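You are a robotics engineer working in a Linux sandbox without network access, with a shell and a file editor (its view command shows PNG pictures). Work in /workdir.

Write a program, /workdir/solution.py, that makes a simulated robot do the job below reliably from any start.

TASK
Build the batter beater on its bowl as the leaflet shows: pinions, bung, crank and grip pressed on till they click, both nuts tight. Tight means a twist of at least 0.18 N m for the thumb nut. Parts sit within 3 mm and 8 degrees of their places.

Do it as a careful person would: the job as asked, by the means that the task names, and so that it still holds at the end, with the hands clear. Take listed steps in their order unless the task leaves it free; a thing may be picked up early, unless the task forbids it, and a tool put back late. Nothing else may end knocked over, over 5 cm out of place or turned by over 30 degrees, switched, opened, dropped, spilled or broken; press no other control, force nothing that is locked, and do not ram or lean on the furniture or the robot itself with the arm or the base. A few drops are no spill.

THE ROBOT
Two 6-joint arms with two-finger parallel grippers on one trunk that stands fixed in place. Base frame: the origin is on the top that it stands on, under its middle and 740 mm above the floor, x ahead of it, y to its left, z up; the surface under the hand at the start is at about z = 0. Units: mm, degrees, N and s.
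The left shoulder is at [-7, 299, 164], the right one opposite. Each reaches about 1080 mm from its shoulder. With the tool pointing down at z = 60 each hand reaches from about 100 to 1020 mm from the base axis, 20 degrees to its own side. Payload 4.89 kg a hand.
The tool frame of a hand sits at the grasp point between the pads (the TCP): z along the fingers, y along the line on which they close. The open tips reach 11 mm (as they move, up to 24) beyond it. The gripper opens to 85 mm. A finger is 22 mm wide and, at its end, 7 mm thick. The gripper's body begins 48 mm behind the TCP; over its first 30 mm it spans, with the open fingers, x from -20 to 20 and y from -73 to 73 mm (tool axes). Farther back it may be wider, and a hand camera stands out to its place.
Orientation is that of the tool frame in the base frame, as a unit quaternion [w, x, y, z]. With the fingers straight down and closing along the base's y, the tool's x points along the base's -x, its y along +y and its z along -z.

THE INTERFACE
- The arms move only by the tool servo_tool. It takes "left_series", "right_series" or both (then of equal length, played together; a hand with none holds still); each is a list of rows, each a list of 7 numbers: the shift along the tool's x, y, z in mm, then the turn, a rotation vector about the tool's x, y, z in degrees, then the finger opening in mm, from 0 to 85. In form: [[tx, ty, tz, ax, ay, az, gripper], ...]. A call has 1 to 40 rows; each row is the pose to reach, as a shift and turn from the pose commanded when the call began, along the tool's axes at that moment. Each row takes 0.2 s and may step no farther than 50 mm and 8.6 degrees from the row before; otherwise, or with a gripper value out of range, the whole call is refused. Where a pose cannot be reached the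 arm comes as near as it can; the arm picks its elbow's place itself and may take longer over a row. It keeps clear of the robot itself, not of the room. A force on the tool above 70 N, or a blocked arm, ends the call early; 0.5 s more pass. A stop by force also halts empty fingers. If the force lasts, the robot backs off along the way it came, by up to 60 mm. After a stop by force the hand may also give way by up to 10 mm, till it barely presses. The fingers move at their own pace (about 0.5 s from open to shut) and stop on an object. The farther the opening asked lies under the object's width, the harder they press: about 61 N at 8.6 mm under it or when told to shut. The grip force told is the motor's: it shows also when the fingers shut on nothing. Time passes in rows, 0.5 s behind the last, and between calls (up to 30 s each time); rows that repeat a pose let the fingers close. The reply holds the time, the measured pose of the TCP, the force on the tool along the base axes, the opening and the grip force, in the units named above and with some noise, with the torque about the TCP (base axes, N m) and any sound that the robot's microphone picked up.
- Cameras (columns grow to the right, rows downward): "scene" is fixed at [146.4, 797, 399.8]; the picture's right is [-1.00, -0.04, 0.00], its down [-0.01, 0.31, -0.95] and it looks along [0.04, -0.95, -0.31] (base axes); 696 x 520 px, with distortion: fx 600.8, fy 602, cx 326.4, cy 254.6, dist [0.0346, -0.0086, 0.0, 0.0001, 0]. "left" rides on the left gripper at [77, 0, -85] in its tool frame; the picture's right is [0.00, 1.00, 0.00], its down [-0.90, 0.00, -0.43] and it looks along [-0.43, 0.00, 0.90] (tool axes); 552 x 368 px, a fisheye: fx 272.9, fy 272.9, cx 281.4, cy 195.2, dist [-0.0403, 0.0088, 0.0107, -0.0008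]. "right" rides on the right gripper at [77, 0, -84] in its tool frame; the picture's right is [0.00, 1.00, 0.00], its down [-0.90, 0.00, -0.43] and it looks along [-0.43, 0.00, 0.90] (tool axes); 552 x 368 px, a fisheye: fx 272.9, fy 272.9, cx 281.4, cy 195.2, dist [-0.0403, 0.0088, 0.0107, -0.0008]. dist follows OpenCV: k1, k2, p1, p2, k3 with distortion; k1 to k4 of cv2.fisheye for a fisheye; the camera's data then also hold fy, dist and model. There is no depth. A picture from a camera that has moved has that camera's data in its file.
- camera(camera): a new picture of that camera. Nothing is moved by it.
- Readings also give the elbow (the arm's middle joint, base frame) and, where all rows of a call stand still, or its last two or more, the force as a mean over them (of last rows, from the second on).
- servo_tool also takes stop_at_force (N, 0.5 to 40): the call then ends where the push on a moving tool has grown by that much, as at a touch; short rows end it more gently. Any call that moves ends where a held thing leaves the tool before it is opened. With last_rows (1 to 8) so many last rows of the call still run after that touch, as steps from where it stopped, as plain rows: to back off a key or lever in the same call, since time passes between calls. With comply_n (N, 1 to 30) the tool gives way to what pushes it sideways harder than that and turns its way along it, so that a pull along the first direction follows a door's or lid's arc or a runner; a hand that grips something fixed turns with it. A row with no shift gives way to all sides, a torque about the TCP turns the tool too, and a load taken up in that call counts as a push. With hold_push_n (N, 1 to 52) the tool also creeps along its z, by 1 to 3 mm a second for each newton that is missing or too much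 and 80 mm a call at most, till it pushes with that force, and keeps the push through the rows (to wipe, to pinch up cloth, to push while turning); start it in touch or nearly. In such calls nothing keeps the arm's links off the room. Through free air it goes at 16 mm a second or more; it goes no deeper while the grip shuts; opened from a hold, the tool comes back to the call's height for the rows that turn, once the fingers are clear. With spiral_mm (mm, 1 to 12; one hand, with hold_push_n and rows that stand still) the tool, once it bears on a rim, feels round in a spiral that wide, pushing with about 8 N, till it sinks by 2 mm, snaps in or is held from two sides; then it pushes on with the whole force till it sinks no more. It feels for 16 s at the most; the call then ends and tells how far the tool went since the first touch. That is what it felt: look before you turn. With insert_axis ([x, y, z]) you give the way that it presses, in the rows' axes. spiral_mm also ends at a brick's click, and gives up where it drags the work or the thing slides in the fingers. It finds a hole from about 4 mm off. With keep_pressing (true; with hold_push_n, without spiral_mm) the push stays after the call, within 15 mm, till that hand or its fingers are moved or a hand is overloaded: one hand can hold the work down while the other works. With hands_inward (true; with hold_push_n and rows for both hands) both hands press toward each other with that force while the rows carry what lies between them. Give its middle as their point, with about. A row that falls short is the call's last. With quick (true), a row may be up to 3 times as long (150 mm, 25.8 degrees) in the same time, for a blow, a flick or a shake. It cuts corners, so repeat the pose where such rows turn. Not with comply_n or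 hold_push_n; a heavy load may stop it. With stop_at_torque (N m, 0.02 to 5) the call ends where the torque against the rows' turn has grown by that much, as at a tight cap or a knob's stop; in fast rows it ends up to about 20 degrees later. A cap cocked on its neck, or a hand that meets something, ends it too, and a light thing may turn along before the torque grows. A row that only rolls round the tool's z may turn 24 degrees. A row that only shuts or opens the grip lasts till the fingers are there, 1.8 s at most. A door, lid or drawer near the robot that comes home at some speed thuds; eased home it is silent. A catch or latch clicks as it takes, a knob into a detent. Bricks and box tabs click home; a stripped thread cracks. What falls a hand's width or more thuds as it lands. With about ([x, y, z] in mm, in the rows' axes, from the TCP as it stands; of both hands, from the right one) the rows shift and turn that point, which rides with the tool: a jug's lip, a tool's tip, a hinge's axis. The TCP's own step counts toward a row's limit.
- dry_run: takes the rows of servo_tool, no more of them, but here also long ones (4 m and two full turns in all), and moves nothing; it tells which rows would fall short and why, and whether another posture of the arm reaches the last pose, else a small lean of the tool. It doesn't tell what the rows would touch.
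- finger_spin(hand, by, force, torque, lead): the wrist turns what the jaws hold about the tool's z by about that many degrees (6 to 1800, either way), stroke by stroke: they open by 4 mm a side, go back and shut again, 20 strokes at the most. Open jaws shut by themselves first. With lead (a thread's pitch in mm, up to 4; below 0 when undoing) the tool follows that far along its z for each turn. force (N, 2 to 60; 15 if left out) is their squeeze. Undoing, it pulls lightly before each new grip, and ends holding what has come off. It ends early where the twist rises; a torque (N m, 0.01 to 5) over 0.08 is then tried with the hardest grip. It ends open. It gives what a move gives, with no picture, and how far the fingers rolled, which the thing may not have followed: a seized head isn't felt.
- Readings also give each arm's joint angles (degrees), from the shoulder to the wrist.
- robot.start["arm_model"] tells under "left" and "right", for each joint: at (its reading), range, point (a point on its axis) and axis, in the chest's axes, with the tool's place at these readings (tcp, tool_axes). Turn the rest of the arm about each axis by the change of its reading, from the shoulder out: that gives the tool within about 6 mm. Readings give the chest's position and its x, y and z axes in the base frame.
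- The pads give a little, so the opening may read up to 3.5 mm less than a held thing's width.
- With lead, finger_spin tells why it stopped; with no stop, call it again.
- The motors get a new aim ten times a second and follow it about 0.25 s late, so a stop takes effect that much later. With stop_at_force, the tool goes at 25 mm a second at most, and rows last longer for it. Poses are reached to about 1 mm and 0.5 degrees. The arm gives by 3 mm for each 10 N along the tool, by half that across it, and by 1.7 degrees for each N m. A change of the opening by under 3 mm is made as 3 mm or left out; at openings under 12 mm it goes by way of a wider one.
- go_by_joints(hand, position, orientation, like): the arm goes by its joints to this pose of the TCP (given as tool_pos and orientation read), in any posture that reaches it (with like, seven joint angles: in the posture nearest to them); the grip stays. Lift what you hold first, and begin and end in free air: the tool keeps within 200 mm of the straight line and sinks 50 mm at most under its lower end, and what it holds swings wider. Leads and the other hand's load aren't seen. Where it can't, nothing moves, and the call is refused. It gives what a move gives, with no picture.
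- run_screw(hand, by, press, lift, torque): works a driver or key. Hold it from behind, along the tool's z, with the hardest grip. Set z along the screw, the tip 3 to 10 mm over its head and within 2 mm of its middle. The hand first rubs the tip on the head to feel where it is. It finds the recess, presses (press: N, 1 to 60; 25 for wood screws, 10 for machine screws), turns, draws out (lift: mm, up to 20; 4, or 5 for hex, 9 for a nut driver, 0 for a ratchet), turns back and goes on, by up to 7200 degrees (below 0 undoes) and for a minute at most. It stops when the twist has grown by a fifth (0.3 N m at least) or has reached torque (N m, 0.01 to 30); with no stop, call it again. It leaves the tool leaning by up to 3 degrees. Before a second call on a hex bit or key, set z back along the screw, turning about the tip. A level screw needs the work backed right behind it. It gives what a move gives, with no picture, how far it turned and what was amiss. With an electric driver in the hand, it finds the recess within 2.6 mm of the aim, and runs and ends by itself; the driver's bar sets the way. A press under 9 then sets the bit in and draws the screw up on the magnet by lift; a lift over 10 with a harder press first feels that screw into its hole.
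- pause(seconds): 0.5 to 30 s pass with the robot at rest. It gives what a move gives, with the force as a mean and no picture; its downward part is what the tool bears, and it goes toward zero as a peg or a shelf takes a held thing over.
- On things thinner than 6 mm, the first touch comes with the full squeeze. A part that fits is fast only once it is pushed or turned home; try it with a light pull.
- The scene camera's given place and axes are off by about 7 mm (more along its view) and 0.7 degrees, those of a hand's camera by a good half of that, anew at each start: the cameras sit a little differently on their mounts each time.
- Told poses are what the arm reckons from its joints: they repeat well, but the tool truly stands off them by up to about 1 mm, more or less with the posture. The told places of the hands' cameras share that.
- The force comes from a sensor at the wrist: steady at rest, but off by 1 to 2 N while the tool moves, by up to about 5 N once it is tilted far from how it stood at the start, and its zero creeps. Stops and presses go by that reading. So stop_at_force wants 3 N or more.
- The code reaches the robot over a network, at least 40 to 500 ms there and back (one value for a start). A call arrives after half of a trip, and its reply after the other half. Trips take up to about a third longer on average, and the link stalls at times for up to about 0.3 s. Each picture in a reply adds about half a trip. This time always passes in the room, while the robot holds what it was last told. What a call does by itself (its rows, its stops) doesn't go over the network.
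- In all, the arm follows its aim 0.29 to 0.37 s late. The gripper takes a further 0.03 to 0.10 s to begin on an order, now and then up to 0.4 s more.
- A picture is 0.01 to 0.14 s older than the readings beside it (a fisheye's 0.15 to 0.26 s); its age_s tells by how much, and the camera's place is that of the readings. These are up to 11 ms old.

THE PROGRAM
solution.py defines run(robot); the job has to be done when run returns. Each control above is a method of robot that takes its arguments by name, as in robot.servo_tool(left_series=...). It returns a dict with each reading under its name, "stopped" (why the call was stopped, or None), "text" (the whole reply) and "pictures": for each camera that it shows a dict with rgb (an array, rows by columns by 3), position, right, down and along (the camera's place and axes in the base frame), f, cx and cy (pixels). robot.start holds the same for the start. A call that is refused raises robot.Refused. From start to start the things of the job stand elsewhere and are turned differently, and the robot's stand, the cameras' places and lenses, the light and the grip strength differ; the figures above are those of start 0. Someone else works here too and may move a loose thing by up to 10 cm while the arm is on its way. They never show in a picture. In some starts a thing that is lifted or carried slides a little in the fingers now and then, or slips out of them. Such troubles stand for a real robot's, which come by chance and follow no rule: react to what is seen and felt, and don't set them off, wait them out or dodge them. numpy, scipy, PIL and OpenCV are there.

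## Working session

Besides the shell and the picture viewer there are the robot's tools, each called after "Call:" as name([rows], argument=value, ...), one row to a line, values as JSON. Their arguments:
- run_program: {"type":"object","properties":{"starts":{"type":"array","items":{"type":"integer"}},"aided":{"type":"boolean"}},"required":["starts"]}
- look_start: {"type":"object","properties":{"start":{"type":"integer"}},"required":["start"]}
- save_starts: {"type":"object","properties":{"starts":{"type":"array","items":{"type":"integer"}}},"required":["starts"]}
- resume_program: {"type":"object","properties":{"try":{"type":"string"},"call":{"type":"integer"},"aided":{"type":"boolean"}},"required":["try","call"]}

Start 0 reads:
time_s: 0.0
left_tool_pos: [560.8, -8.6, 304.3]
left_orientation: [0.0, 0.0, 1.0, 0.0]
left_force: [0.0, 0.0, 0.0]
left_moment: [0.0, 0.0, 0.0]
left_finger_gap: 85.2
left_gripper_force: 0.1
left_joint angles: [28.8, 21.2, 0.0, 70.8, 92.0, 90.0, 28.9]
left_elbow: [191.0, 340.0, 560.0]
right_tool_pos: [462.8, -611.6, 308.7]
right_orientation: [0.0, -0.001, 1.0, -0.002]
right_force: [0.0, 0.0, 0.0]
right_moment: [0.0, 0.0, 0.0]
right_finger_gap: 85.2
right_gripper_force: 0.0
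right_joint angles: [-42.9, -8.9, 0.0, 103.8, 95.0, 90.1, -43.0]
right_elbow: [17.1, -370.0, 584.1]
chest position: [-0.0, -0.2, 164.0]
chest axes: [[1.0, 0.0004, 0.0], [-0.0004, 1.0, 0.0], [0.0, 0.0, 1.0]]
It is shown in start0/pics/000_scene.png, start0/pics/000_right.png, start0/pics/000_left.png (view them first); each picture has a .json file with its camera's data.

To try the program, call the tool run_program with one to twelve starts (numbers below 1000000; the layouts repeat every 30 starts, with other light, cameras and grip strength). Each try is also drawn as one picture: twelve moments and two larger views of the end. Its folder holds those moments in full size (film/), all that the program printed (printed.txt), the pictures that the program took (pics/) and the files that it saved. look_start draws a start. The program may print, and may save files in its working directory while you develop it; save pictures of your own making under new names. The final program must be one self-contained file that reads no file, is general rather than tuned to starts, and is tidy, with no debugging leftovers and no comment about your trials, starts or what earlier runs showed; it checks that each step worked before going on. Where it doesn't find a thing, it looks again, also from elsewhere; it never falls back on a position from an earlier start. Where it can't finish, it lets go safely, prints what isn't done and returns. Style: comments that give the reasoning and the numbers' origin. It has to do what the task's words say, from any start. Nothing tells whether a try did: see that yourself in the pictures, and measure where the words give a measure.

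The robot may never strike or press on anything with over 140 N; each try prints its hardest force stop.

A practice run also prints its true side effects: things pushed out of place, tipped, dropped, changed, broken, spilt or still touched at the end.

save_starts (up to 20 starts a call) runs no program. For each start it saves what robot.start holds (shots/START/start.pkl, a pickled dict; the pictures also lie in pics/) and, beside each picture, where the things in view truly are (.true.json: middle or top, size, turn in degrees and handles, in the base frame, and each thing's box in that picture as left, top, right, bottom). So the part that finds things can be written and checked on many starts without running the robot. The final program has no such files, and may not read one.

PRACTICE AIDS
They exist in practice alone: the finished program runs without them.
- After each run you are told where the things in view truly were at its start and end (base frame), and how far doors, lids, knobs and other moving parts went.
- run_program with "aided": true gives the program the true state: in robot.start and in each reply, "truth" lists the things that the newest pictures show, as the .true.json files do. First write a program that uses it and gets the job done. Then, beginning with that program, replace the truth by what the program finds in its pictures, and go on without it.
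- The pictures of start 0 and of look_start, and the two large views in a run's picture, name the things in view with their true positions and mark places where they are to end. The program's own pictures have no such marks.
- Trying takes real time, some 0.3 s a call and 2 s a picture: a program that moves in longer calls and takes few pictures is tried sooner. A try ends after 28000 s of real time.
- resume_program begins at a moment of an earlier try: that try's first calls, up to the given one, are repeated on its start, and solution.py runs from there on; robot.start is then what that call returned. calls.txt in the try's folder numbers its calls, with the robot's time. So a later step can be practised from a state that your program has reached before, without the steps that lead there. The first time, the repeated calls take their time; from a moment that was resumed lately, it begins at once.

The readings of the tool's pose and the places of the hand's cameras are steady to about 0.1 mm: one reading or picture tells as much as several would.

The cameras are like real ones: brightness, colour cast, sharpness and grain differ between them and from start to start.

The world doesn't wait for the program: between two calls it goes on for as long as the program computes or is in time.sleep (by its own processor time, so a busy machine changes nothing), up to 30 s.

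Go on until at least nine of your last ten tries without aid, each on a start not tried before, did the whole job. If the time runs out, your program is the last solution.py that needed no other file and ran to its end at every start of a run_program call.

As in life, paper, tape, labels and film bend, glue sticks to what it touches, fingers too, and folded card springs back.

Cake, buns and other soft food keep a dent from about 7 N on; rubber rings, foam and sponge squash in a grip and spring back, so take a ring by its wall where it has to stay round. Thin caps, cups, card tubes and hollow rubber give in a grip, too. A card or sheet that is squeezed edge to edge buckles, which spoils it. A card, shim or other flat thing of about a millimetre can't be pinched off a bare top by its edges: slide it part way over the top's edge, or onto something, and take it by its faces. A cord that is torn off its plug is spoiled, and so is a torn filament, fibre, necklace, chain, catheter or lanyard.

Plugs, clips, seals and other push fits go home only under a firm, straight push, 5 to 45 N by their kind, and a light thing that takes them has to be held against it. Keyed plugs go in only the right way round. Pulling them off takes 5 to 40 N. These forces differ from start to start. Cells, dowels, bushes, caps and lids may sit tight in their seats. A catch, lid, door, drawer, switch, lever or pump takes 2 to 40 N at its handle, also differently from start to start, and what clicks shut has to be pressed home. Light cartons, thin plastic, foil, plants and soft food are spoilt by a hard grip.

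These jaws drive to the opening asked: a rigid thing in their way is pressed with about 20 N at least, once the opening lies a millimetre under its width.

```bash
cd /workdir; ls -laR . | head -50; cat start0/pics/*.json; nproc; free -g; python3 -c "import cv2,scipy,numpy;print(cv2.__version__,scipy.__version__,numpy.__version__)"; pip list 2>/dev/null
```

```text
.:
total 16
drwxr-xr-x  4 agent agent 4096 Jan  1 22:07 .
drwxr-xr-x 22 root  root  4096 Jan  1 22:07 ..
drwxr-xr-x  2 agent agent 4096 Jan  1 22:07 pics
drwxr-xr-x  3 agent agent 4096 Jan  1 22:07 start0

./pics:
total 8
drwxr-xr-x 2 agent agent 4096 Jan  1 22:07 .
drwxr-xr-x 4 agent agent 4096 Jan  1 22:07 ..

./start0:
total 12
drwxr-xr-x 3 agent agent 4096 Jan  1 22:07 .
drwxr-xr-x 4 agent agent 4096 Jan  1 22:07 ..
drwxr-xr-x 2 agent agent 4096 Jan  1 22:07 pics

./start0/pics:
total 1056
drwxr-xr-x 2 agent agent   4096 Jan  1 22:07 .
drwxr-xr-x 3 agent agent   4096 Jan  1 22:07 ..
-rw-r--r-- 1 agent agent    269 Jan  1  1970 000_left.json
-rw-r--r-- 1 agent agent 267157 Jan  1  1970 000_left.png
-rw-r--r-- 1 agent agent    272 Jan  1  1970 000_right.json
-rw-r--r-- 1 agent agent 310948 Jan  1  1970 000_right.png
-rw-r--r-- 1 agent agent    269 Jan  1  1970 000_scene.json
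-rw-r--r-- 1 agent agent 479131 Jan  1  1970 000_scene.png
{"position": [483.8, -8.0, 390.3], "right": [-0.0019, 1.0, -0.0005], "down": [0.9029, 0.0019, 0.4299], "along": [0.4299, 0.0004, -0.9029], "f": 272.9, "cx": 281.4, "cy": 195.2, "fy": 272.9, "dist": [-0.0403, 0.0088, 0.0107, -0.0008], "model": "fisheye", "age_s": 0.227}{"position": [385.4, -610.5, 393.1], "right": [-0.0024, 1.0, -0.0033], "down": [0.9027, 0.0036, 0.4302], "along": [0.4302, -0.0019, -0.9028], "f": 272.9, "cx": 281.4, "cy": 195.2, "fy": 272.9, "dist": [-0.0403, 0.0088, 0.0107, -0.0008], "model": "fisheye", "age_s": 0.217}{"position": [146.4, 797.0, 399.8], "right": [-0.9992, -0.0387, 0.0], "down": [-0.0121, 0.3121, -0.95], "along": [0.0368, -0.9493, -0.3123], "f": 600.8, "cx": 326.4, "cy": 254.6, "fy": 602.0, "dist": [0.0346, -0.0086, 0.0, 0.0001, 0], "model": "radial", "age_s": 0.051}2
               total        used        free      shared  buff/cache   available
Mem:               3           0           3           0           0           3
Swap:              0           0           0
4.12.0 1.16.1 2.3.5
```

View /workdir/start0/pics/000_scene.png

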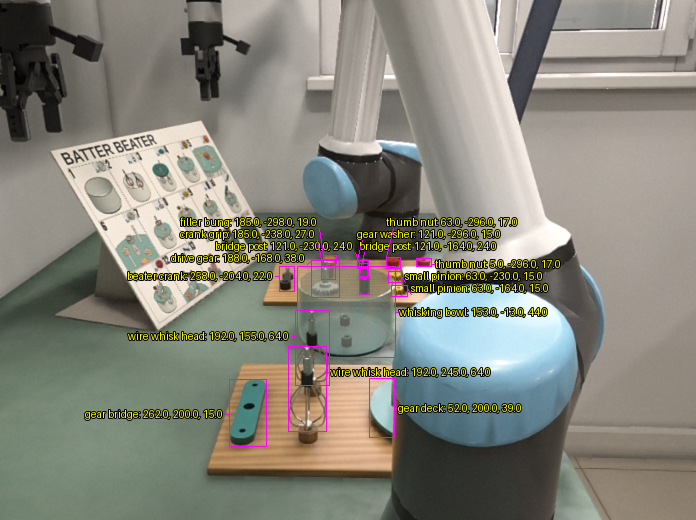

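View /workdir/start0/pics/000_right.png

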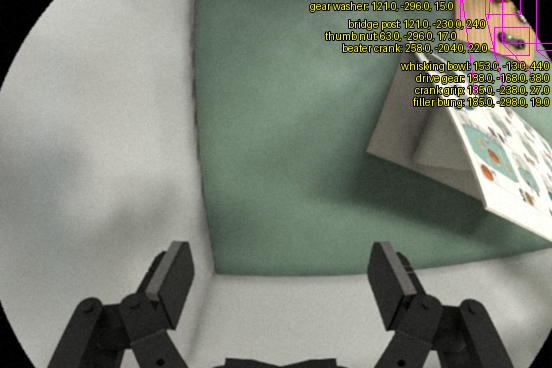

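View /workdir/start0/pics/000_left.png

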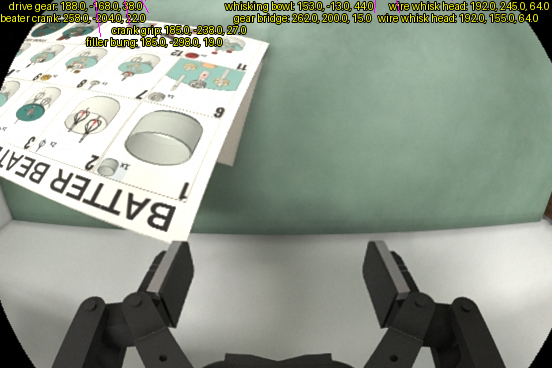

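Call:
save_starts(starts=[0,1,2,3,4,5,6,7,8,9,10,11,12,13,14,15,16,17,18,19])

```text
shots/0: start.pkl, pics/000_scene.true.json, pics/000_right.true.json, pics/000_left.true.json
shots/1: start.pkl, pics/000_scene.true.json, pics/000_right.true.json, pics/000_left.true.json
shots/2: start.pkl, pics/000_scene.true.json, pics/000_right.true.json, pics/000_left.true.json
shots/3: start.pkl, pics/000_scene.true.json, pics/000_right.true.json, pics/000_left.true.json
shots/4: start.pkl, pics/000_scene.true.json, pics/000_right.true.json, pics/000_left.true.json
shots/5: start.pkl, pics/000_scene.true.json, pics/000_right.true.json, pics/000_left.true.json
shots/6: start.pkl, pics/000_scene.true.json, pics/000_right.true.json, pics/000_left.true.json
shots/7: start.pkl, pics/000_scene.true.json, pics/000_right.true.json, pics/000_left.true.json
shots/8: start.pkl, pics/000_scene.true.json, pics/000_right.true.json, pics/000_left.true.json
shots/9: start.pkl, pics/000_scene.true.json, pics/000_right.true.json, pics/000_left.true.json
shots/10: start.pkl, pics/000_scene.true.json, pics/000_right.true.json, pics/000_left.true.json
shots/11: start.pkl, pics/000_scene.true.json, pics/000_right.true.json, pics/000_left.true.json
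shots/12: start.pkl, pics/000_scene.true.json, pics/000_right.true.json, pics/000_left.true.json
shots/13: start.pkl, pics/000_scene.true.json, pics/000_right.true.json, pics/000_left.true.json
shots/14: start.pkl, pics/000_scene.true.json, pics/000_right.true.json, pics/000_left.true.json
shots/15: start.pkl, pics/000_scene.true.json, pics/000_right.true.json, pics/000_left.true.json
shots/16: start.pkl, pics/000_scene.true.json, pics/000_right.true.json, pics/000_left.true.json
shots/17: start.pkl, pics/000_scene.true.json, pics/000_right.true.json, pics/000_left.true.json
shots/18: start.pkl, pics/000_scene.true.json, pics/000_right.true.json, pics/000_left.true.json
shots/19: start.pkl, pics/000_scene.true.json, pics/000_right.true.json, pics/000_left.true.json
```

Call:
look_start(start=1)

```text
time_s: 0.0
left_tool_pos: [387.0, -34.5, 371.1]
left_orientation: [0.0, 0.0, 1.0, 0.0]
left_force: [0.0, 0.0, 0.0]
left_moment: [0.0, 0.0, 0.0]
left_finger_gap: 85.1
left_gripper_force: 0.1
left_joint angles: [40.4, 7.1, 0.0, 78.9, 86.0, 90.0, 40.4]
left_elbow: [95.0, 381.0, 586.0]
right_tool_pos: [470.3, -648.4, 285.1]
right_orientation: [0.001, 0.0, 1.0, -0.001]
right_force: [0.0, 0.0, 0.0]
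right_moment: [0.0, 0.0, 0.0]
right_finger_gap: 85.1
right_gripper_force: 0.0
right_joint angles: [-45.7, -5.1, 0.0, 103.9, 99.0, 90.0, -45.7]
right_elbow: [39.0, -387.9, 586.9]
chest position: [-0.0, 0.1, 164.2]
chest axes: [[1.0, 0.0, 0.0], [0.0, 1.0, 0.0], [0.0, 0.0, 1.0]]
pictures: runs/002_start1/pics/000_scene.png, runs/002_start1/pics/000_right.png, runs/002_start1/pics/000_left.png
```

```bash
cd /workdir; cat shots/0/pics/000_scene.true.json; echo; python3 -c "
import pickle
s=pickle.load(open('shots/0/start.pkl','rb'))
for k,v in s.items():
    if k!='pictures': print(k,v)
print({k:(v if k!='rgb' else v.shape) for k,v in s['pictures']['left'].items()})
"; ls shots/0/pics runs/*
```

```text
{"time_s": 0.0, "things": [{"name": "whisking bowl", "centre": [153.0, -13.0, 44.0], "size": [140.0, 140.0, 88.0], "yaw": -88.0, "tilt": 0, "foot_top_z": [0.0, 88.0], "box": [297, 266, 395, 357]}, {"name": "wire whisk head", "centre": [192.0, 245.0, 64.0], "size": [49.0, 44.0, 108.0], "yaw": -90.0, "tilt": 0, "foot_top_z": [10.0, 118.0], "box": [288, 346, 326, 431]}, {"name": "wire whisk head", "centre": [192.0, 155.0, 64.0], "size": [49.0, 44.0, 108.0], "yaw": -90.0, "tilt": 0, "foot_top_z": [10.0, 118.0], "box": [295, 310, 329, 385]}, {"name": "gear deck", "centre": [52.0, 200.0, 39.0], "size": [146.0, 146.0, 58.0], "yaw": -90.0, "tilt": 0, "foot_top_z": [10.0, 68.0], "box": [369, 378, 394, 437]}, {"name": "bridge post", "centre": [121.0, -164.0, 24.0], "size": [16.0, 15.0, 27.0], "yaw": -90.0, "tilt": 0, "foot_top_z": [10.0, 37.0], "box": [359, 276, 369, 294]}, {"name": "bridge post", "centre": [121.0, -230.0, 24.0], "size": [16.0, 15.0, 27.0], "yaw": -90.0, "tilt": 0, "foot_top_z": [10.0, 37.0], "box": [359, 263, 368, 278]}, {"name": "gear washer", "centre": [121.0, -296.0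, 15.0], "size": [22.0, 21.0, 9.0], "yaw": -90.0, "tilt": 0, "foot_top_z": [10.0, 19.0], "box": [357, 260, 368, 268]}, {"name": "drive gear", "centre": [188.0, -168.0, 38.0], "size": [48.0, 47.0, 56.0], "yaw": -90.0, "tilt": 0, "foot_top_z": [10.0, 66.0], "box": [311, 260, 339, 297]}, {"name": "gear bridge", "centre": [262.0, 200.0, 15.0], "size": [26.0, 118.0, 9.0], "yaw": 0.0, "tilt": 0, "foot_top_z": [10.0, 19.0], "box": [229, 379, 266, 446]}, {"name": "small pinion", "centre": [63.0, -164.0, 15.0], "size": [28.0, 29.0, 10.0], "yaw": -90.0, "tilt": 0, "foot_top_z": [10.0, 20.0], "box": [391, 285, 407, 296]}, {"name": "thumb nut", "centre": [5.0, -296.0, 17.0], "size": [26.0, 25.0, 14.0], "yaw": -90.0, "tilt": 0, "foot_top_z": [10.0, 24.0], "box": [416, 258, 431, 266]}, {"name": "small pinion", "centre": [63.0, -230.0, 15.0], "size": [28.0, 29.0, 10.0], "yaw": -90.0, "tilt": 0, "foot_top_z": [10.0, 20.0], "box": [388, 271, 401, 282]}, {"name": "thumb nut", "centre": [63.0, -296.0, 17.0], "size": [26.0, 25.0, 14.0], "yaw": -90.0, "tilt": 0, "foot_top_z": [10.0, 24.0], "box": [386, 257, 400, 268]}, {"name": "beater crank", "centre": [258.0, -204.0, 22.0], "size": [68.0, 20.0, 24.0], "yaw": -90.0, "tilt": 0, "foot_top_z": [10.0, 34.0], "box": [279, 266, 294, 291]}, {"name": "crank grip", "centre": [185.0, -238.0, 27.0], "size": [24.0, 24.0, 33.0], "yaw": -90.0, "tilt": 0, "foot_top_z": [10.0, 43.0], "box": [321, 259, 335, 279]}, {"name": "filler bung", "centre": [185.0, -298.0, 19.0], "size": [24.0, 24.0, 17.0], "yaw": -90.0, "tilt": 0, "foot_top_z": [10.0, 27.0], "box": [323, 255, 336, 263]}]}
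stopped None
text time_s: 0.0
left_tool_pos: [560.8, -8.6, 304.3]
left_orientation: [0.0, 0.0, 1.0, 0.0]
left_force: [0.0, 0.0, 0.0]
left_moment: [0.0, 0.0, 0.0]
left_finger_gap: 85.2
left_gripper_force: 0.1
left_joint angles: [28.8, 21.2, 0.0, 70.8, 92.0, 90.0, 28.9]
left_elbow: [191.0, 340.0, 560.0]
right_tool_pos: [462.8, -611.6, 308.7]
right_orientation: [0.0, -0.001, 1.0, -0.002]
right_force: [0.0, 0.0, 0.0]
right_moment: [0.0, 0.0, 0.0]
right_finger_gap: 85.2
right_gripper_force: 0.0
right_joint angles: [-42.9, -8.9, 0.0, 103.8, 95.0, 90.1, -43.0]
right_elbow: [17.1, -370.0, 584.1]
chest position: [-0.0, -0.2, 164.0]
chest axes: [[1.0, 0.0004, 0.0], [-0.0004, 1.0, 0.0], [0.0, 0.0, 1.0]]
time_s 0.0
left_tool_pos [560.8, -8.6, 304.3]
left_orientation [0.0, 0.0, 1.0, 0.0]
left_force [0.0, 0.0, 0.0]
left_moment [0.0, 0.0, 0.0]
left_finger_gap 85.2
left_gripper_force 0.1
left_joint angles [28.8, 21.2, 0.0, 70.8, 92.0, 90.0, 28.9]
left_elbow [191.0, 340.0, 560.0]
right_tool_pos [462.8, -611.6, 308.7]
right_orientation [0.0, -0.001, 1.0, -0.002]
right_force [0.0, 0.0, 0.0]
right_moment [0.0, 0.0, 0.0]
right_finger_gap 85.2
right_gripper_force 0.0
right_joint angles [-42.9, -8.9, 0.0, 103.8, 95.0, 90.1, -43.0]
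right_elbow [17.1, -370.0, 584.1]
chest position [-0.0, -0.2, 164.0]
chest axes [[1.0, 0.0004, 0.0], [-0.0004, 1.0, 0.0], [0.0, 0.0, 1.0]]
arm_model {'left': {'at': [28.84, 21.22, 0.0, 70.78, 92.0, 89.99, 28.86], 'range': [[-170.0, 170.0], [-95.0, 112.0], [0.0, 0.0], [2.0, 164.0], [-66.0, 273.0], [-170.0, 170.0], [-175.0, 175.0]], 'point': [[60.0, 420.0, 0.0], [-6.6, 299.1, 0.0], [-6.6, 299.1, 0.0], [191.4, 339.7, 396.2], [534.6, 150.7, 382.5], [473.3, 39.4, 382.5], [560.9, -8.8, 282.5]], 'axis': [[0.0, 0.0, -1.0], [0.4824, 0.876, 0.0], [0.0, 0.0, 0.0], [0.4824, 0.876, 0.0], [-0.4824, -0.876, 0.0], [0.876, -0.4824, -0.0001], [0.0001, 0.0002, 1.0]], 'slides': [False, False, False, False, False, False, False], 'tcp': [560.9, -8.8, 140.5], 'tool_axes': [[-1.0, -0.0004, 0.0001], [-0.0004, 1.0, -0.0002], [-0.0001, -0.0002, -1.0]]}, 'right': {'at': [-42.89, -8.89, 0.0, 103.79, 95.03, 90.1, -42.95], 'range': [[-170.0, 170.0], [-95.0, 112.0], [0.0, 0.0], [2.0, 164.0], [-66.0, 273.0], [-170.0, 170.0], [-175.0, 175.0]], 'point': [[60.0, -420.0, 0.0], [153.9, -318.9, 0.0], [153.9, -318.9, 0.0], [16.7, -370.2, 419.9], [302.8, -636.0, 386.5], [389.2, -543.0, 386.5], [462.5, -611.3, 286.7]], 'axis': [[0.0, 0.0, 1.0], [0.6807, 0.7326, 0.0], [0.0, 0.0, 0.0], [0.6807, 0.7326, 0.0], [-0.6807, -0.7326, 0.0], [-0.7326, 0.6806, -0.0023], [0.0005, -0.0029, -1.0]], 'slides': [False, False, False, False, False, False, False], 'tcp': [462.6, -611.7, 144.6], 'tool_axes': [[-1.0, -0.001, -0.0005], [-0.001, 1.0, -0.0029], [0.0005, -0.0029, -1.0]]}}
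{'position': array([483.8,  -8. , 390.3]), 'right': array([-1.9e-03,  1.0e+00, -5.0e-04]), 'down': array([0.9029, 0.0019, 0.4299]), 'along': array([ 4.299e-01,  4.000e-04, -9.029e-01]), 'f': 272.9, 'cx': 281.4, 'cy': 195.2, 'fy': 272.9, 'dist': array([-0.0403,  0.0088,  0.0107, -0.0008]), 'model': 'fisheye', 'age_s': 0.227, 'rgb': (368, 552, 3)}
runs/002_start1:
pics

shots/0/pics:
000_left.json
000_left.png
000_left.true.json
000_right.json
000_right.png
000_right.true.json
000_scene.json
000_scene.png
000_scene.true.json
```

View /workdir/runs/002_start1/pics/000_scene.png

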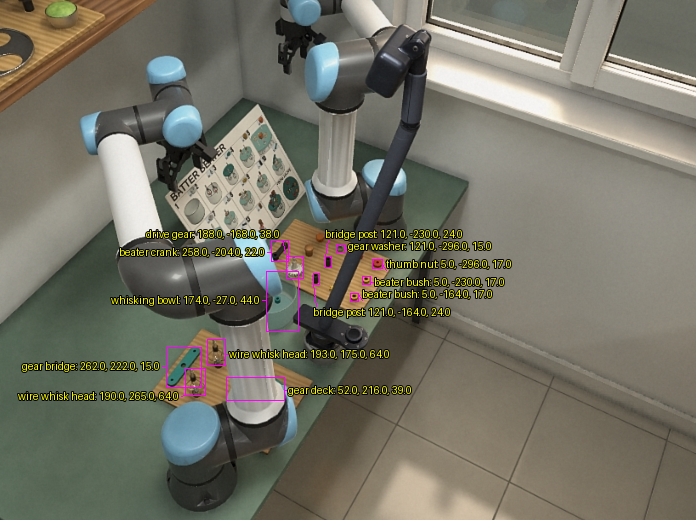

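```bash
cd /workdir; python3 -c "
import json,pickle,collections
D=collections.defaultdict(list)
for s in range(20):
    seen=set()
    st=pickle.load(open(f'shots/{s}/start.pkl','rb'))
    print(s, st['left_tool_pos'], st['right_tool_pos'], st['left_orientation'], st['right_orientation'], st['pictures']['scene']['position'], st['pictures']['left']['f'], st['pictures']['left']['rgb'].shape, st['arm_model']['left']['point'][0], st['chest position'])
    for c in ['scene','left','right']:
        for t in json.load(open(f'shots/{s}/pics/000_{c}.true.json'))['things']:
            k=(t['name'],tuple(t['centre']))
            if k in seen: continue
            seen.add(k)
            D[t['name']].append((s,t['centre'],t['size'],t['yaw']))
for n,v in D.items():
    print(n)
    print('   ', '; '.join(f'{s}:{[int(x) for x in c]} {int(y)}' for s,c,sz,y in v))
    print('   sizes', set(tuple(x[2]) for x in v))
"
```

```text
0 [560.8, -8.6, 304.3] [462.8, -611.6, 308.7] [0.0, 0.0, 1.0, 0.0] [0.0, -0.001, 1.0, -0.002] [146.4 797.  399.8] 272.9 (368, 552, 3) [60.0, 420.0, 0.0] [-0.0, -0.2, 164.0]
1 [387.0, -34.5, 371.1] [470.3, -648.4, 285.1] [0.0, 0.0, 1.0, 0.0] [0.001, 0.0, 1.0, -0.001] [-510.   872.5 1504.5] 272.9 (368, 552, 3) [60.0, 420.0, 0.0] [-0.0, 0.1, 164.2]
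2 [385.3, -46.2, 337.6] [254.0, -646.5, 386.5] [0.0, 0.0, 1.0, 0.0] [0.001, 0.0, 1.0, -0.001] [-358.   517.7  739.3] 272.9 (368, 552, 3) [60.0, 420.0, 0.0] [-0.1, 0.1, 163.8]
3 [472.6, -45.4, 267.3] [502.2, -529.1, 285.5] [-0.001, -0.001, 1.0, 0.0] [0.0, 0.0, 1.0, 0.0] [138.6 824.6 540.6] 272.9 (368, 552, 3) [60.0, 420.0, 0.0] [0.1, 0.1, 164.0]
4 [551.8, -101.1, 263.2] [378.5, -483.2, 322.4] [0.0, 0.0, 1.0, 0.0] [0.0, 0.0, 1.0, 0.0] [-473.2  552.7 1102.9] 272.9 (368, 552, 3) [60.0, 420.0, 0.0] [-0.0, -0.0, 163.9]
5 [470.7, -60.2, 274.7] [426.0, -644.6, 313.6] [-0.001, 0.0, 1.0, 0.0] [0.001, 0.001, 1.0, 0.0] [-96.8  -2.6 833.9] 272.9 (368, 552, 3) [60.0, 420.0, 0.0] [0.1, 0.1, 164.0]
6 [468.5, -78.4, 350.9] [488.8, -532.6, 293.1] [0.0, -0.001, 1.0, 0.0] [0.001, 0.0, 1.0, 0.0] [-531.1  622.3 1101.3] 272.9 (368, 552, 3) [60.0, 420.0, 0.0] [-0.0, 0.1, 164.1]
7 [388.3, -7.0, 352.2] [252.3, -645.3, 407.8] [0.0, 0.0, 1.0, 0.0] [0.0, -0.001, 1.0, 0.0] [-94.4   6.9 836.1] 272.9 (368, 552, 3) [60.0, 420.0, 0.0] [-0.1, 0.2, 163.9]
8 [474.8, -1.4, 263.5] [256.7, -648.9, 392.9] [0.0, 0.0, 1.0, -0.001] [0.0, 0.0, 1.0, 0.0] [-379.8  544.9  575.7] 272.9 (368, 552, 3) [60.0, 420.0, 0.0] [-0.1, -0.1, 164.1]
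9 [561.2, -12.9, 312.3] [449.5, -648.8, 324.8] [0.0, -0.001, 1.0, 0.0] [0.001, 0.003, 1.0, 0.001] [-400.3  595.   475.4] 272.9 (368, 552, 3) [60.0, 420.0, 0.0] [0.1, -0.1, 164.1]
10 [560.3, -32.8, 330.5] [434.4, -544.8, 289.3] [0.0, -0.001, 1.0, 0.0] [0.001, 0.0, 1.0, -0.001] [ -56.9  164.8 1058. ] 272.9 (368, 552, 3) [60.0, 420.0, 0.0] [-0.0, -0.0, 163.9]
11 [466.5, -90.0, 347.9] [429.2, -564.8, 323.2] [0.0, 0.0, 1.0, 0.0] [0.001, 0.0, 1.0, 0.0] [-102.5    1.2  829.6] 272.9 (368, 552, 3) [60.0, 420.0, 0.0] [-0.0, 0.0, 163.9]
12 [559.3, -44.1, 307.3] [408.9, -445.3, 343.1] [0.0, 0.0, 1.0, 0.0] [0.0, 0.0, 1.0, 0.0] [-420.4  594.6  339.9] 272.9 (368, 552, 3) [60.0, 420.0, 0.0] [-0.1, 0.0, 164.1]
13 [560.2, -27.8, 330.7] [437.3, -484.7, 348.8] [0.0, 0.0, 1.0, 0.0] [0.0, 0.002, 1.0, 0.0] [-199.1  518.6  797.3] 272.9 (368, 552, 3) [60.0, 420.0, 0.0] [0.0, -0.0, 163.8]
14 [466.3, -90.2, 266.2] [394.5, -587.8, 354.2] [0.001, -0.001, 1.0, 0.0] [0.0, -0.001, 1.0, -0.001] [-305.   422.6  869.4] 272.9 (368, 552, 3) [60.0, 420.0, 0.0] [-0.1, 0.2, 163.8]
15 [386.3, -37.1, 329.5] [261.4, -652.5, 388.0] [0.0, 0.0, 1.0, 0.0] [0.0, 0.0, 1.0, 0.0] [-223.3  823.4 1563.3] 272.9 (368, 552, 3) [60.0, 420.0, 0.0] [-0.0, 0.0, 163.9]
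16 [474.9, -0.5, 280.0] [437.9, -586.5, 327.6] [0.0, -0.001, 1.0, 0.0] [0.0, -0.001, 1.0, -0.001] [-92.1  -4.7 837.9] 272.9 (368, 552, 3) [60.0, 420.0, 0.0] [-0.0, -0.1, 164.0]
17 [474.0, -25.0, 265.2] [269.4, -658.9, 370.8] [0.0, -0.001, 1.0, 0.0] [0.003, 0.003, 1.0, 0.0] [-263.2  530.   710.3] 272.9 (368, 552, 3) [60.0, 420.0, 0.0] [-0.0, 0.0, 164.0]
18 [388.4, -16.0, 354.1] [500.8, -518.5, 336.6] [0.0, -0.001, 1.0, 0.0] [0.001, 0.0, 1.0, 0.0] [-485.2  569.2 1185.5] 272.9 (368, 552, 3) [60.0, 420.0, 0.0] [0.0, -0.1, 164.0]
19 [465.6, -93.0, 288.6] [442.3, -585.5, 331.4] [0.0, -0.001, 1.0, 0.0] [0.001, -0.001, 1.0, -0.001] [-548.2  593.1 1108.2] 272.9 (368, 552, 3) [60.0, 420.0, 0.0] [-0.2, 0.0, 164.0]
whisking bowl
    0:[153, -13, 44] -88; 1:[174, -27, 44] -88; 2:[153, -21, 44] -86; 3:[162, -17, 44] -108; 4:[133, 44, 44] -93; 5:[179, 1, 44] -97; 6:[173, -4, 44] -91; 7:[168, -28, 44] -90; 8:[144, -17, 44] -87; 9:[162, -9, 44] -93; 10:[167, -33, 44] -89; 11:[139, -16, 44] -92; 12:[163, -20, 44] -82; 13:[146, -6, 44] -94; 14:[133, -24, 44] -93; 15:[176, -3, 44] -91; 16:[155, -20, 44] -75; 17:[142, -22, 44] -84; 18:[181, -9, 44] -90; 19:[160, -9, 44] -93
   sizes {(140.0, 140.0, 88.0)}
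wire whisk head
    0:[192, 245, 64] -90; 0:[192, 155, 64] -90; 1:[190, 265, 64] -88; 1:[193, 175, 64] -88; 2:[195, 256, 64] -92; 2:[192, 166, 64] -92; 3:[196, 257, 64] -93; 3:[192, 167, 64] -93; 4:[192, 294, 64] -90; 5:[194, 262, 64] -89; 5:[195, 172, 64] -89; 6:[192, 245, 64] -90; 6:[192, 155, 64] -90; 7:[192, 245, 64] -90; 7:[192, 155, 64] -90; 8:[192, 245, 64] -90; 8:[192, 155, 64] -90; 9:[192, 245, 64] -90; 9:[192, 155, 64] -90; 10:[194, 231, 64] -91; 10:[193, 141, 64] -91; 11:[193, 244, 64] -91; 11:[191, 154, 64] -91; 12:[192, 245, 64] -90; 12:[192, 155, 64] -90; 13:[192, 245, 64] -90; 13:[192, 155, 64] -90; 14:[192, 245, 64] -90; 14:[192, 155, 64] -90; 15:[192, 245, 64] -90; 15:[192, 155, 64] -90; 16:[192, 245, 64] -90; 16:[192, 155, 64] -90; 17:[191, 248, 64] -86; 17:[198, 158, 64] -86; 18:[192, 245, 64] -90; 18:[192, 155, 64] -90; 19:[192, 245, 64] -90; 19:[192, 155, 64] -90
   sizes {(49.0, 44.0, 108.0)}
gear deck
    0:[52, 200, 39] -90; 1:[52, 216, 39] -88; 2:[53, 215, 39] -92; 3:[54, 218, 39] -93; 4:[52, 250, 39] -90; 5:[55, 215, 39] -89; 6:[52, 200, 39] -90; 7:[52, 200, 39] -90; 8:[52, 200, 39] -90; 9:[52, 200, 39] -90; 10:[53, 188, 39] -91; 11:[52, 201, 39] -91; 12:[52, 200, 39] -90; 13:[52, 200, 39] -90; 14:[52, 200, 39] -90; 15:[52, 200, 39] -90; 16:[52, 200, 39] -90; 17:[55, 193, 39] -86; 18:[52, 200, 39] -90; 19:[52, 200, 39] -90
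   sizes {(146.0, 146.0, 58.0)}
bridge post
    0:[121, -164, 24] -90; 0:[121, -230, 24] -90; 1:[121, -164, 24] -90; 1:[121, -230, 24] -90; 2:[120, -164, 24] -91; 2:[119, -230, 24] -91; 3:[121, -164, 24] -90; 3:[121, -230, 24] -90; 4:[121, -114, 24] -90; 4:[121, -180, 24] -90; 5:[121, -164, 24] -90; 5:[121, -230, 24] -90; 6:[121, -164, 24] -90; 6:[121, -230, 24] -90; 7:[121, -164, 24] -90; 7:[121, -230, 24] -90; 8:[121, -164, 24] -90; 8:[121, -230, 24] -90; 9:[121, -164, 24] -90; 10:[121, -164, 24] -90; 10:[121, -230, 24] -90; 11:[121, -164, 24] -90; 11:[121, -230, 24] -90; 12:[121, -164, 24] -90; 12:[121, -230, 24] -90; 13:[121, -164, 24] -90; 13:[121, -230, 24] -90; 14:[121, -164, 24] -90; 14:[121, -230, 24] -90; 15:[121, -164, 24] -90; 15:[121, -230, 24] -90; 16:[121, -164, 24] -90; 16:[121, -230, 24] -90; 17:[121, -164, 24] -90; 17:[121, -230, 24] -90; 18:[121, -164, 24] -90; 18:[121, -230, 24] -90; 19:[121, -164, 24] -90; 19:[121, -230, 24] -90
   sizes {(16.0, 15.0, 27.0)}
gear washer
    0:[121, -296, 15] -90; 1:[121, -296, 15] -90; 2:[118, -296, 15] -91; 3:[121, -296, 15] -90; 5:[121, -296, 15] -90; 6:[121, -296, 15] -90; 7:[121, -296, 15] -90; 8:[121, -296, 15] -90; 9:[121, -296, 15] -90; 10:[121, -296, 15] -90; 11:[121, -296, 15] -90; 12:[121, -296, 15] -90; 13:[121, -296, 15] -90; 14:[121, -296, 15] -90; 15:[121, -296, 15] -90; 16:[121, -296, 15] -90; 17:[121, -296, 15] -90; 18:[121, -296, 15] -90; 19:[121, -296, 15] -90
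   sizes {(22.0, 21.0, 9.0)}
drive gear
    0:[188, -168, 38] -90; 1:[188, -168, 38] -90; 2:[187, -169, 38] -91; 3:[188, -168, 38] -90; 4:[188, -118, 38] -90; 5:[188, -168, 38] -90; 6:[188, -168, 38] -90; 7:[188, -168, 38] -90; 8:[188, -168, 38] -90; 9:[188, -168, 38] -90; 10:[188, -168, 38] -90; 11:[188, -168, 38] -90; 12:[188, -168, 38] -90; 13:[188, -168, 38] -90; 14:[188, -168, 38] -90; 15:[188, -168, 38] -90; 16:[188, -168, 38] -90; 17:[188, -168, 38] -90; 18:[188, -168, 38] -90; 19:[188, -168, 38] -90
   sizes {(48.0, 47.0, 56.0)}
gear bridge
    0:[262, 200, 15] 0; 1:[262, 222, 15] 2; 2:[263, 210, 15] -2; 3:[264, 208, 15] -3; 4:[262, 250, 15] 0; 5:[264, 218, 15] 1; 6:[262, 200, 15] 0; 7:[262, 200, 15] 0; 8:[262, 200, 15] 0; 9:[262, 200, 15] 0; 10:[263, 186, 15] -1; 11:[262, 198, 15] -1; 12:[262, 200, 15] 0; 13:[262, 200, 15] 0; 14:[262, 200, 15] 0; 15:[262, 200, 15] 0; 16:[262, 200, 15] 0; 17:[264, 208, 15] 4; 18:[262, 200, 15] 0; 19:[262, 200, 15] 0
   sizes {(26.0, 118.0, 9.0)}
small pinion
    0:[63, -164, 15] -90; 0:[63, -230, 15] -90; 1:[63, -164, 15] -90; 1:[63, -230, 15] -90; 2:[62, -163, 15] -91; 2:[61, -229, 15] -91; 3:[63, -164, 15] -90; 3:[63, -230, 15] -90; 4:[63, -180, 15] -90; 5:[63, -164, 15] -90; 5:[63, -230, 15] -90; 6:[63, -164, 15] -90; 6:[63, -230, 15] -90; 7:[63, -164, 15] -90; 7:[63, -230, 15] -90; 8:[63, -164, 15] -90; 8:[63, -230, 15] -90; 9:[63, -230, 15] -90; 10:[63, -164, 15] -90; 10:[63, -230, 15] -90; 11:[63, -164, 15] -90; 11:[63, -230, 15] -90; 13:[63, -164, 15] -90; 13:[63, -230, 15] -90; 14:[63, -230, 15] -90; 15:[63, -164, 15] -90; 15:[63, -230, 15] -90; 16:[63, -164, 15] -90; 16:[63, -230, 15] -90; 18:[63, -164, 15] -90; 18:[63, -230, 15] -90; 19:[63, -164, 15] -90; 19:[63, -230, 15] -90
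   sizes {(28.0, 29.0, 10.0)}
thumb nut
    0:[5, -296, 17] -90; 0:[63, -296, 17] -90; 1:[5, -296, 17] -90; 1:[63, -296, 17] -90; 2:[2, -294, 17] -91; 2:[60, -295, 17] -91; 3:[5, -296, 17] -90; 3:[63, -296, 17] -90; 4:[5, -246, 17] -90; 4:[63, -246, 17] -90; 5:[5, -296, 17] -90; 5:[63, -296, 17] -90; 6:[5, -296, 17] -90; 6:[63, -296, 17] -90; 7:[5, -296, 17] -90; 7:[63, -296, 17] -90; 8:[5, -296, 17] -90; 8:[63, -296, 17] -90; 9:[5, -296, 17] -90; 9:[63, -296, 17] -90; 10:[5, -296, 17] -90; 10:[63, -296, 17] -90; 11:[5, -296, 17] -90; 11:[63, -296, 17] -90; 12:[5, -296, 17] -90; 12:[63, -296, 17] -90; 13:[5, -296, 17] -90; 13:[63, -296, 17] -90; 14:[5, -296, 17] -90; 14:[63, -296, 17] -90; 15:[5, -296, 17] -90; 15:[63, -296, 17] -90; 16:[5, -296, 17] -90; 16:[63, -296, 17] -90; 17:[5, -296, 17] -90; 17:[63, -296, 17] -90; 18:[5, -296, 17] -90; 18:[63, -296, 17] -90; 19:[5, -296, 17] -90; 19:[63, -296, 17] -90
   sizes {(26.0, 25.0, 14.0)}
beater crank
    0:[258, -204, 22] -90; 1:[258, -204, 22] -90; 2:[257, -207, 22] -91; 3:[258, -204, 22] -90; 4:[258, -154, 22] -90; 5:[258, -204, 22] -90; 6:[258, -204, 22] -90; 7:[258, -204, 22] -90; 8:[258, -204, 22] -90; 9:[258, -204, 22] -90; 10:[258, -204, 22] -90; 11:[258, -204, 22] -90; 12:[258, -204, 22] -90; 13:[258, -204, 22] -90; 14:[258, -204, 22] -90; 15:[258, -204, 22] -90; 16:[258, -204, 22] -90; 17:[258, -204, 22] -90; 18:[258, -204, 22] -90; 19:[258, -204, 22] -90
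   sizes {(68.0, 20.0, 24.0)}
crank grip
    0:[185, -238, 27] -90; 3:[185, -238, 27] -90; 4:[185, -188, 27] -90; 9:[185, -238, 27] -90; 12:[185, -238, 27] -90; 14:[185, -238, 27] -90; 17:[185, -238, 27] -90
   sizes {(24.0, 24.0, 33.0)}
filler bung
    0:[185, -298, 19] -90; 4:[185, -248, 19] -90; 9:[185, -298, 19] -90; 12:[185, -298, 19] -90; 17:[185, -298, 19] -90
   sizes {(24.0, 24.0, 17.0)}
beater bush
    1:[5, -164, 17] -90; 1:[5, -230, 17] -90; 2:[4, -162, 17] -91; 2:[3, -228, 17] -91; 3:[5, -230, 17] -90; 4:[5, -114, 17] -90; 4:[5, -180, 17] -90; 5:[5, -164, 17] -90; 5:[5, -230, 17] -90; 6:[5, -164, 17] -90; 6:[5, -230, 17] -90; 7:[5, -164, 17] -90; 7:[5, -230, 17] -90; 8:[5, -164, 17] -90; 8:[5, -230, 17] -90; 9:[5, -230, 17] -90; 10:[5, -164, 17] -90; 10:[5, -230, 17] -90; 11:[5, -164, 17] -90; 11:[5, -230, 17] -90; 12:[5, -230, 17] -90; 13:[5, -164, 17] -90; 13:[5, -230, 17] -90; 14:[5, -164, 17] -90; 14:[5, -230, 17] -90; 15:[5, -164, 17] -90; 15:[5, -230, 17] -90; 16:[5, -164, 17] -90; 16:[5, -230, 17] -90; 17:[5, -164, 17] -90; 17:[5, -230, 17] -90; 18:[5, -164, 17] -90; 18:[5, -230, 17] -90; 19:[5, -164, 17] -90; 19:[5, -230, 17] -90
   sizes {(20.0, 19.0, 14.0)}
batter beater leaflet
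    4:[446, -244, 133] -88; 9:[433, -323, 133] -83; 12:[450, -227, 133] -87
   sizes {(420.0, 193.0, 265.0)}
```

```bash
cd /workdir; python3 -c "
import cv2,numpy as np
ims=[cv2.resize(cv2.imread(f'shots/{s}/pics/000_scene.png'),(464,346)) for s in range(12)]
cv2.imwrite('m.png',np.vstack([np.hstack(ims[i*4:i*4+4]) for i in range(3)]))
"
```

```text
(no output)
```

View /workdir/m.png

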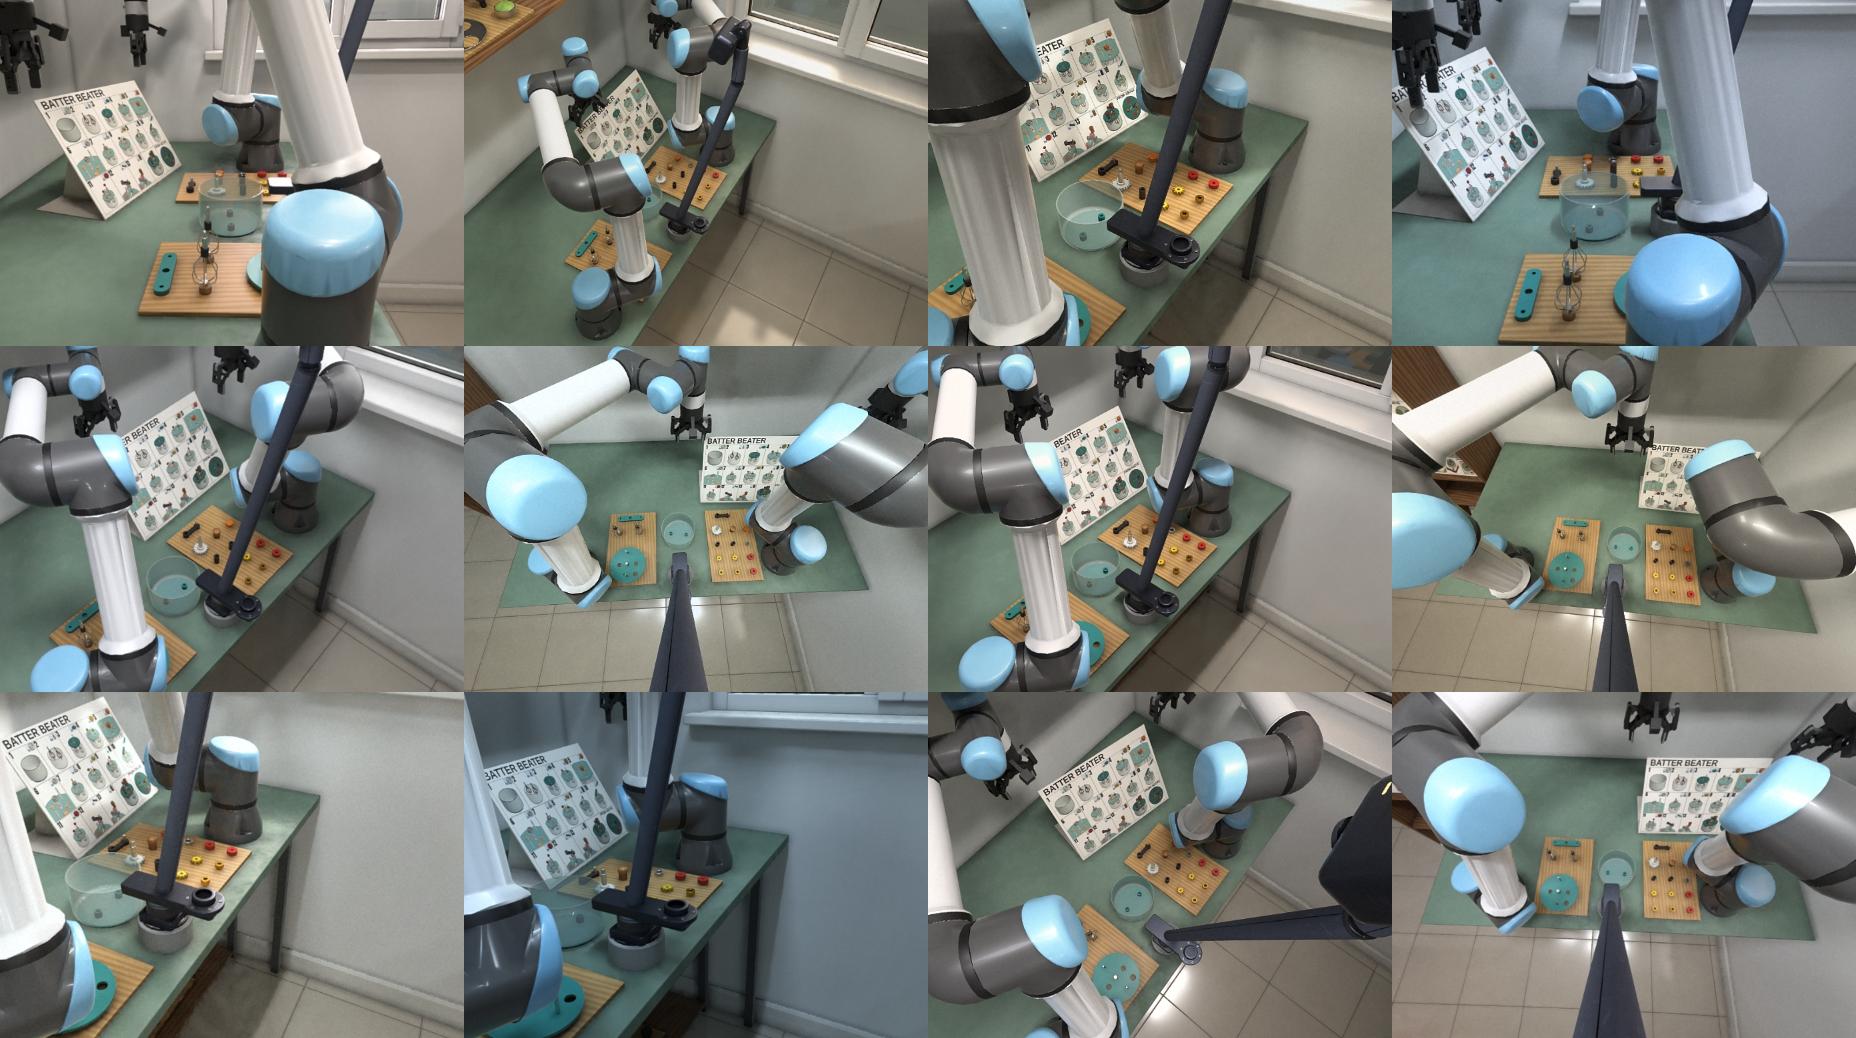

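```bash
cd /workdir; python3 -c "
import cv2,numpy as np
ims=[cv2.resize(cv2.imread(f'shots/{s}/pics/000_scene.png'),None,fx=1.4,fy=1.4,interpolation=cv2.INTER_CUBIC) for s in (2,8,10,11)]
cv2.imwrite('m.png',np.vstack([np.hstack(ims[i*2:i*2+2]) for i in range(2)]))
"; cat shots/4/pics/000_left.true.json | head -c 1500; cat shots/{4,9,12}/pics/000_{left,right}.true.json | tr '{' '\n' | grep leaflet
```

```text
{"time_s": 0.0, "things": [{"name": "whisking bowl", "centre": [133.0, 44.0, 44.0], "size": [140.0, 140.0, 88.0], "yaw": -93.0, "tilt": 0, "foot_top_z": [0.0, 88.0], "box": [366, -102, 415, -86]}, {"name": "wire whisk head", "centre": [192.0, 294.0, 64.0], "size": [49.0, 44.0, 108.0], "yaw": -90.0, "tilt": 0, "foot_top_z": [10.0, 118.0]}, {"name": "gear deck", "centre": [52.0, 250.0, 39.0], "size": [146.0, 146.0, 58.0], "yaw": -90.0, "tilt": 0, "foot_top_z": [10.0, 68.0]}, {"name": "beater bush", "centre": [5.0, -114.0, 17.0], "size": [20.0, 19.0, 14.0], "yaw": -90.0, "tilt": 0, "foot_top_z": [10.0, 24.0]}, {"name": "bridge post", "centre": [121.0, -114.0, 24.0], "size": [16.0, 15.0, 27.0], "yaw": -90.0, "tilt": 0, "foot_top_z": [10.0, 37.0]}, {"name": "beater bush", "centre": [5.0, -180.0, 17.0], "size": [20.0, 19.0, 14.0], "yaw": -90.0, "tilt": 0, "foot_top_z": [10.0, 24.0]}, {"name": "bridge post", "centre": [121.0, -180.0, 24.0], "size": [16.0, 15.0, 27.0], "yaw": -90.0, "tilt": 0, "foot_top_z": [10.0, 37.0]}, {"name": "drive gear", "centre": [188.0, -118.0, 38.0], "size": [48.0, 47.0, 56.0], "yaw": -90.0, "tilt": 0, "foot_top_z": [10.0, 66.0], "box": [251, -109, 288, -98]}, {"name": "gear bridge", "centre": [262.0, 250.0, 15.0], "size": [26.0, 118.0, 9.0], "yaw": 0.0, "tilt": 0, "foot_top_z": [10.0, 19.0], "box": [473, -44, 542, 8]}, {"name": "thumb nut", "centre":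 [5.0, -246.0, 17.0], "size": [26.0, 25.0, 14.0], "yaw": -90.0, "tilt": 0, "foot_top_z": [10.0, 24.0]}, {"na"name": "batter beater leaflet", "centre": [446.0, -244.0, 133.0], "size": [420.0, 193.0, 265.0], "yaw": -88.0, "tilt": 0, "foot_top_z": [0.0, 265.0], "box": [-23, 1, 462, 182]}]}
"name": "batter beater leaflet", "centre": [446.0, -244.0, 133.0], "size": [420.0, 193.0, 265.0], "yaw": -88.0, "tilt": 0, "foot_top_z": [0.0, 265.0], "box": [297, 102, 581, 335]}]}
"name": "batter beater leaflet", "centre": [433.0, -323.0, 133.0], "size": [420.0, 193.0, 265.0], "yaw": -83.0, "tilt": 0, "foot_top_z": [0.0, 265.0], "box": [-21, -31, 235, 157]}]}
"name": "batter beater leaflet", "centre": [433.0, -323.0, 133.0], "size": [420.0, 193.0, 265.0], "yaw": -83.0, "tilt": 0, "foot_top_z": [0.0, 265.0], "box": [349, 39, 583, 283]}]}
"name": "batter beater leaflet", "centre": [450.0, -227.0, 133.0], "size": [420.0, 193.0, 265.0], "yaw": -87.0, "tilt": 0, "foot_top_z": [0.0, 265.0], "box": [-22, -16, 344, 162]}]}
"name": "batter beater leaflet", "centre": [450.0, -227.0, 133.0], "size": [420.0, 193.0, 265.0], "yaw": -87.0, "tilt": 0, "foot_top_z": [0.0, 265.0], "box": [281, 78, 576, 305]}]}
```

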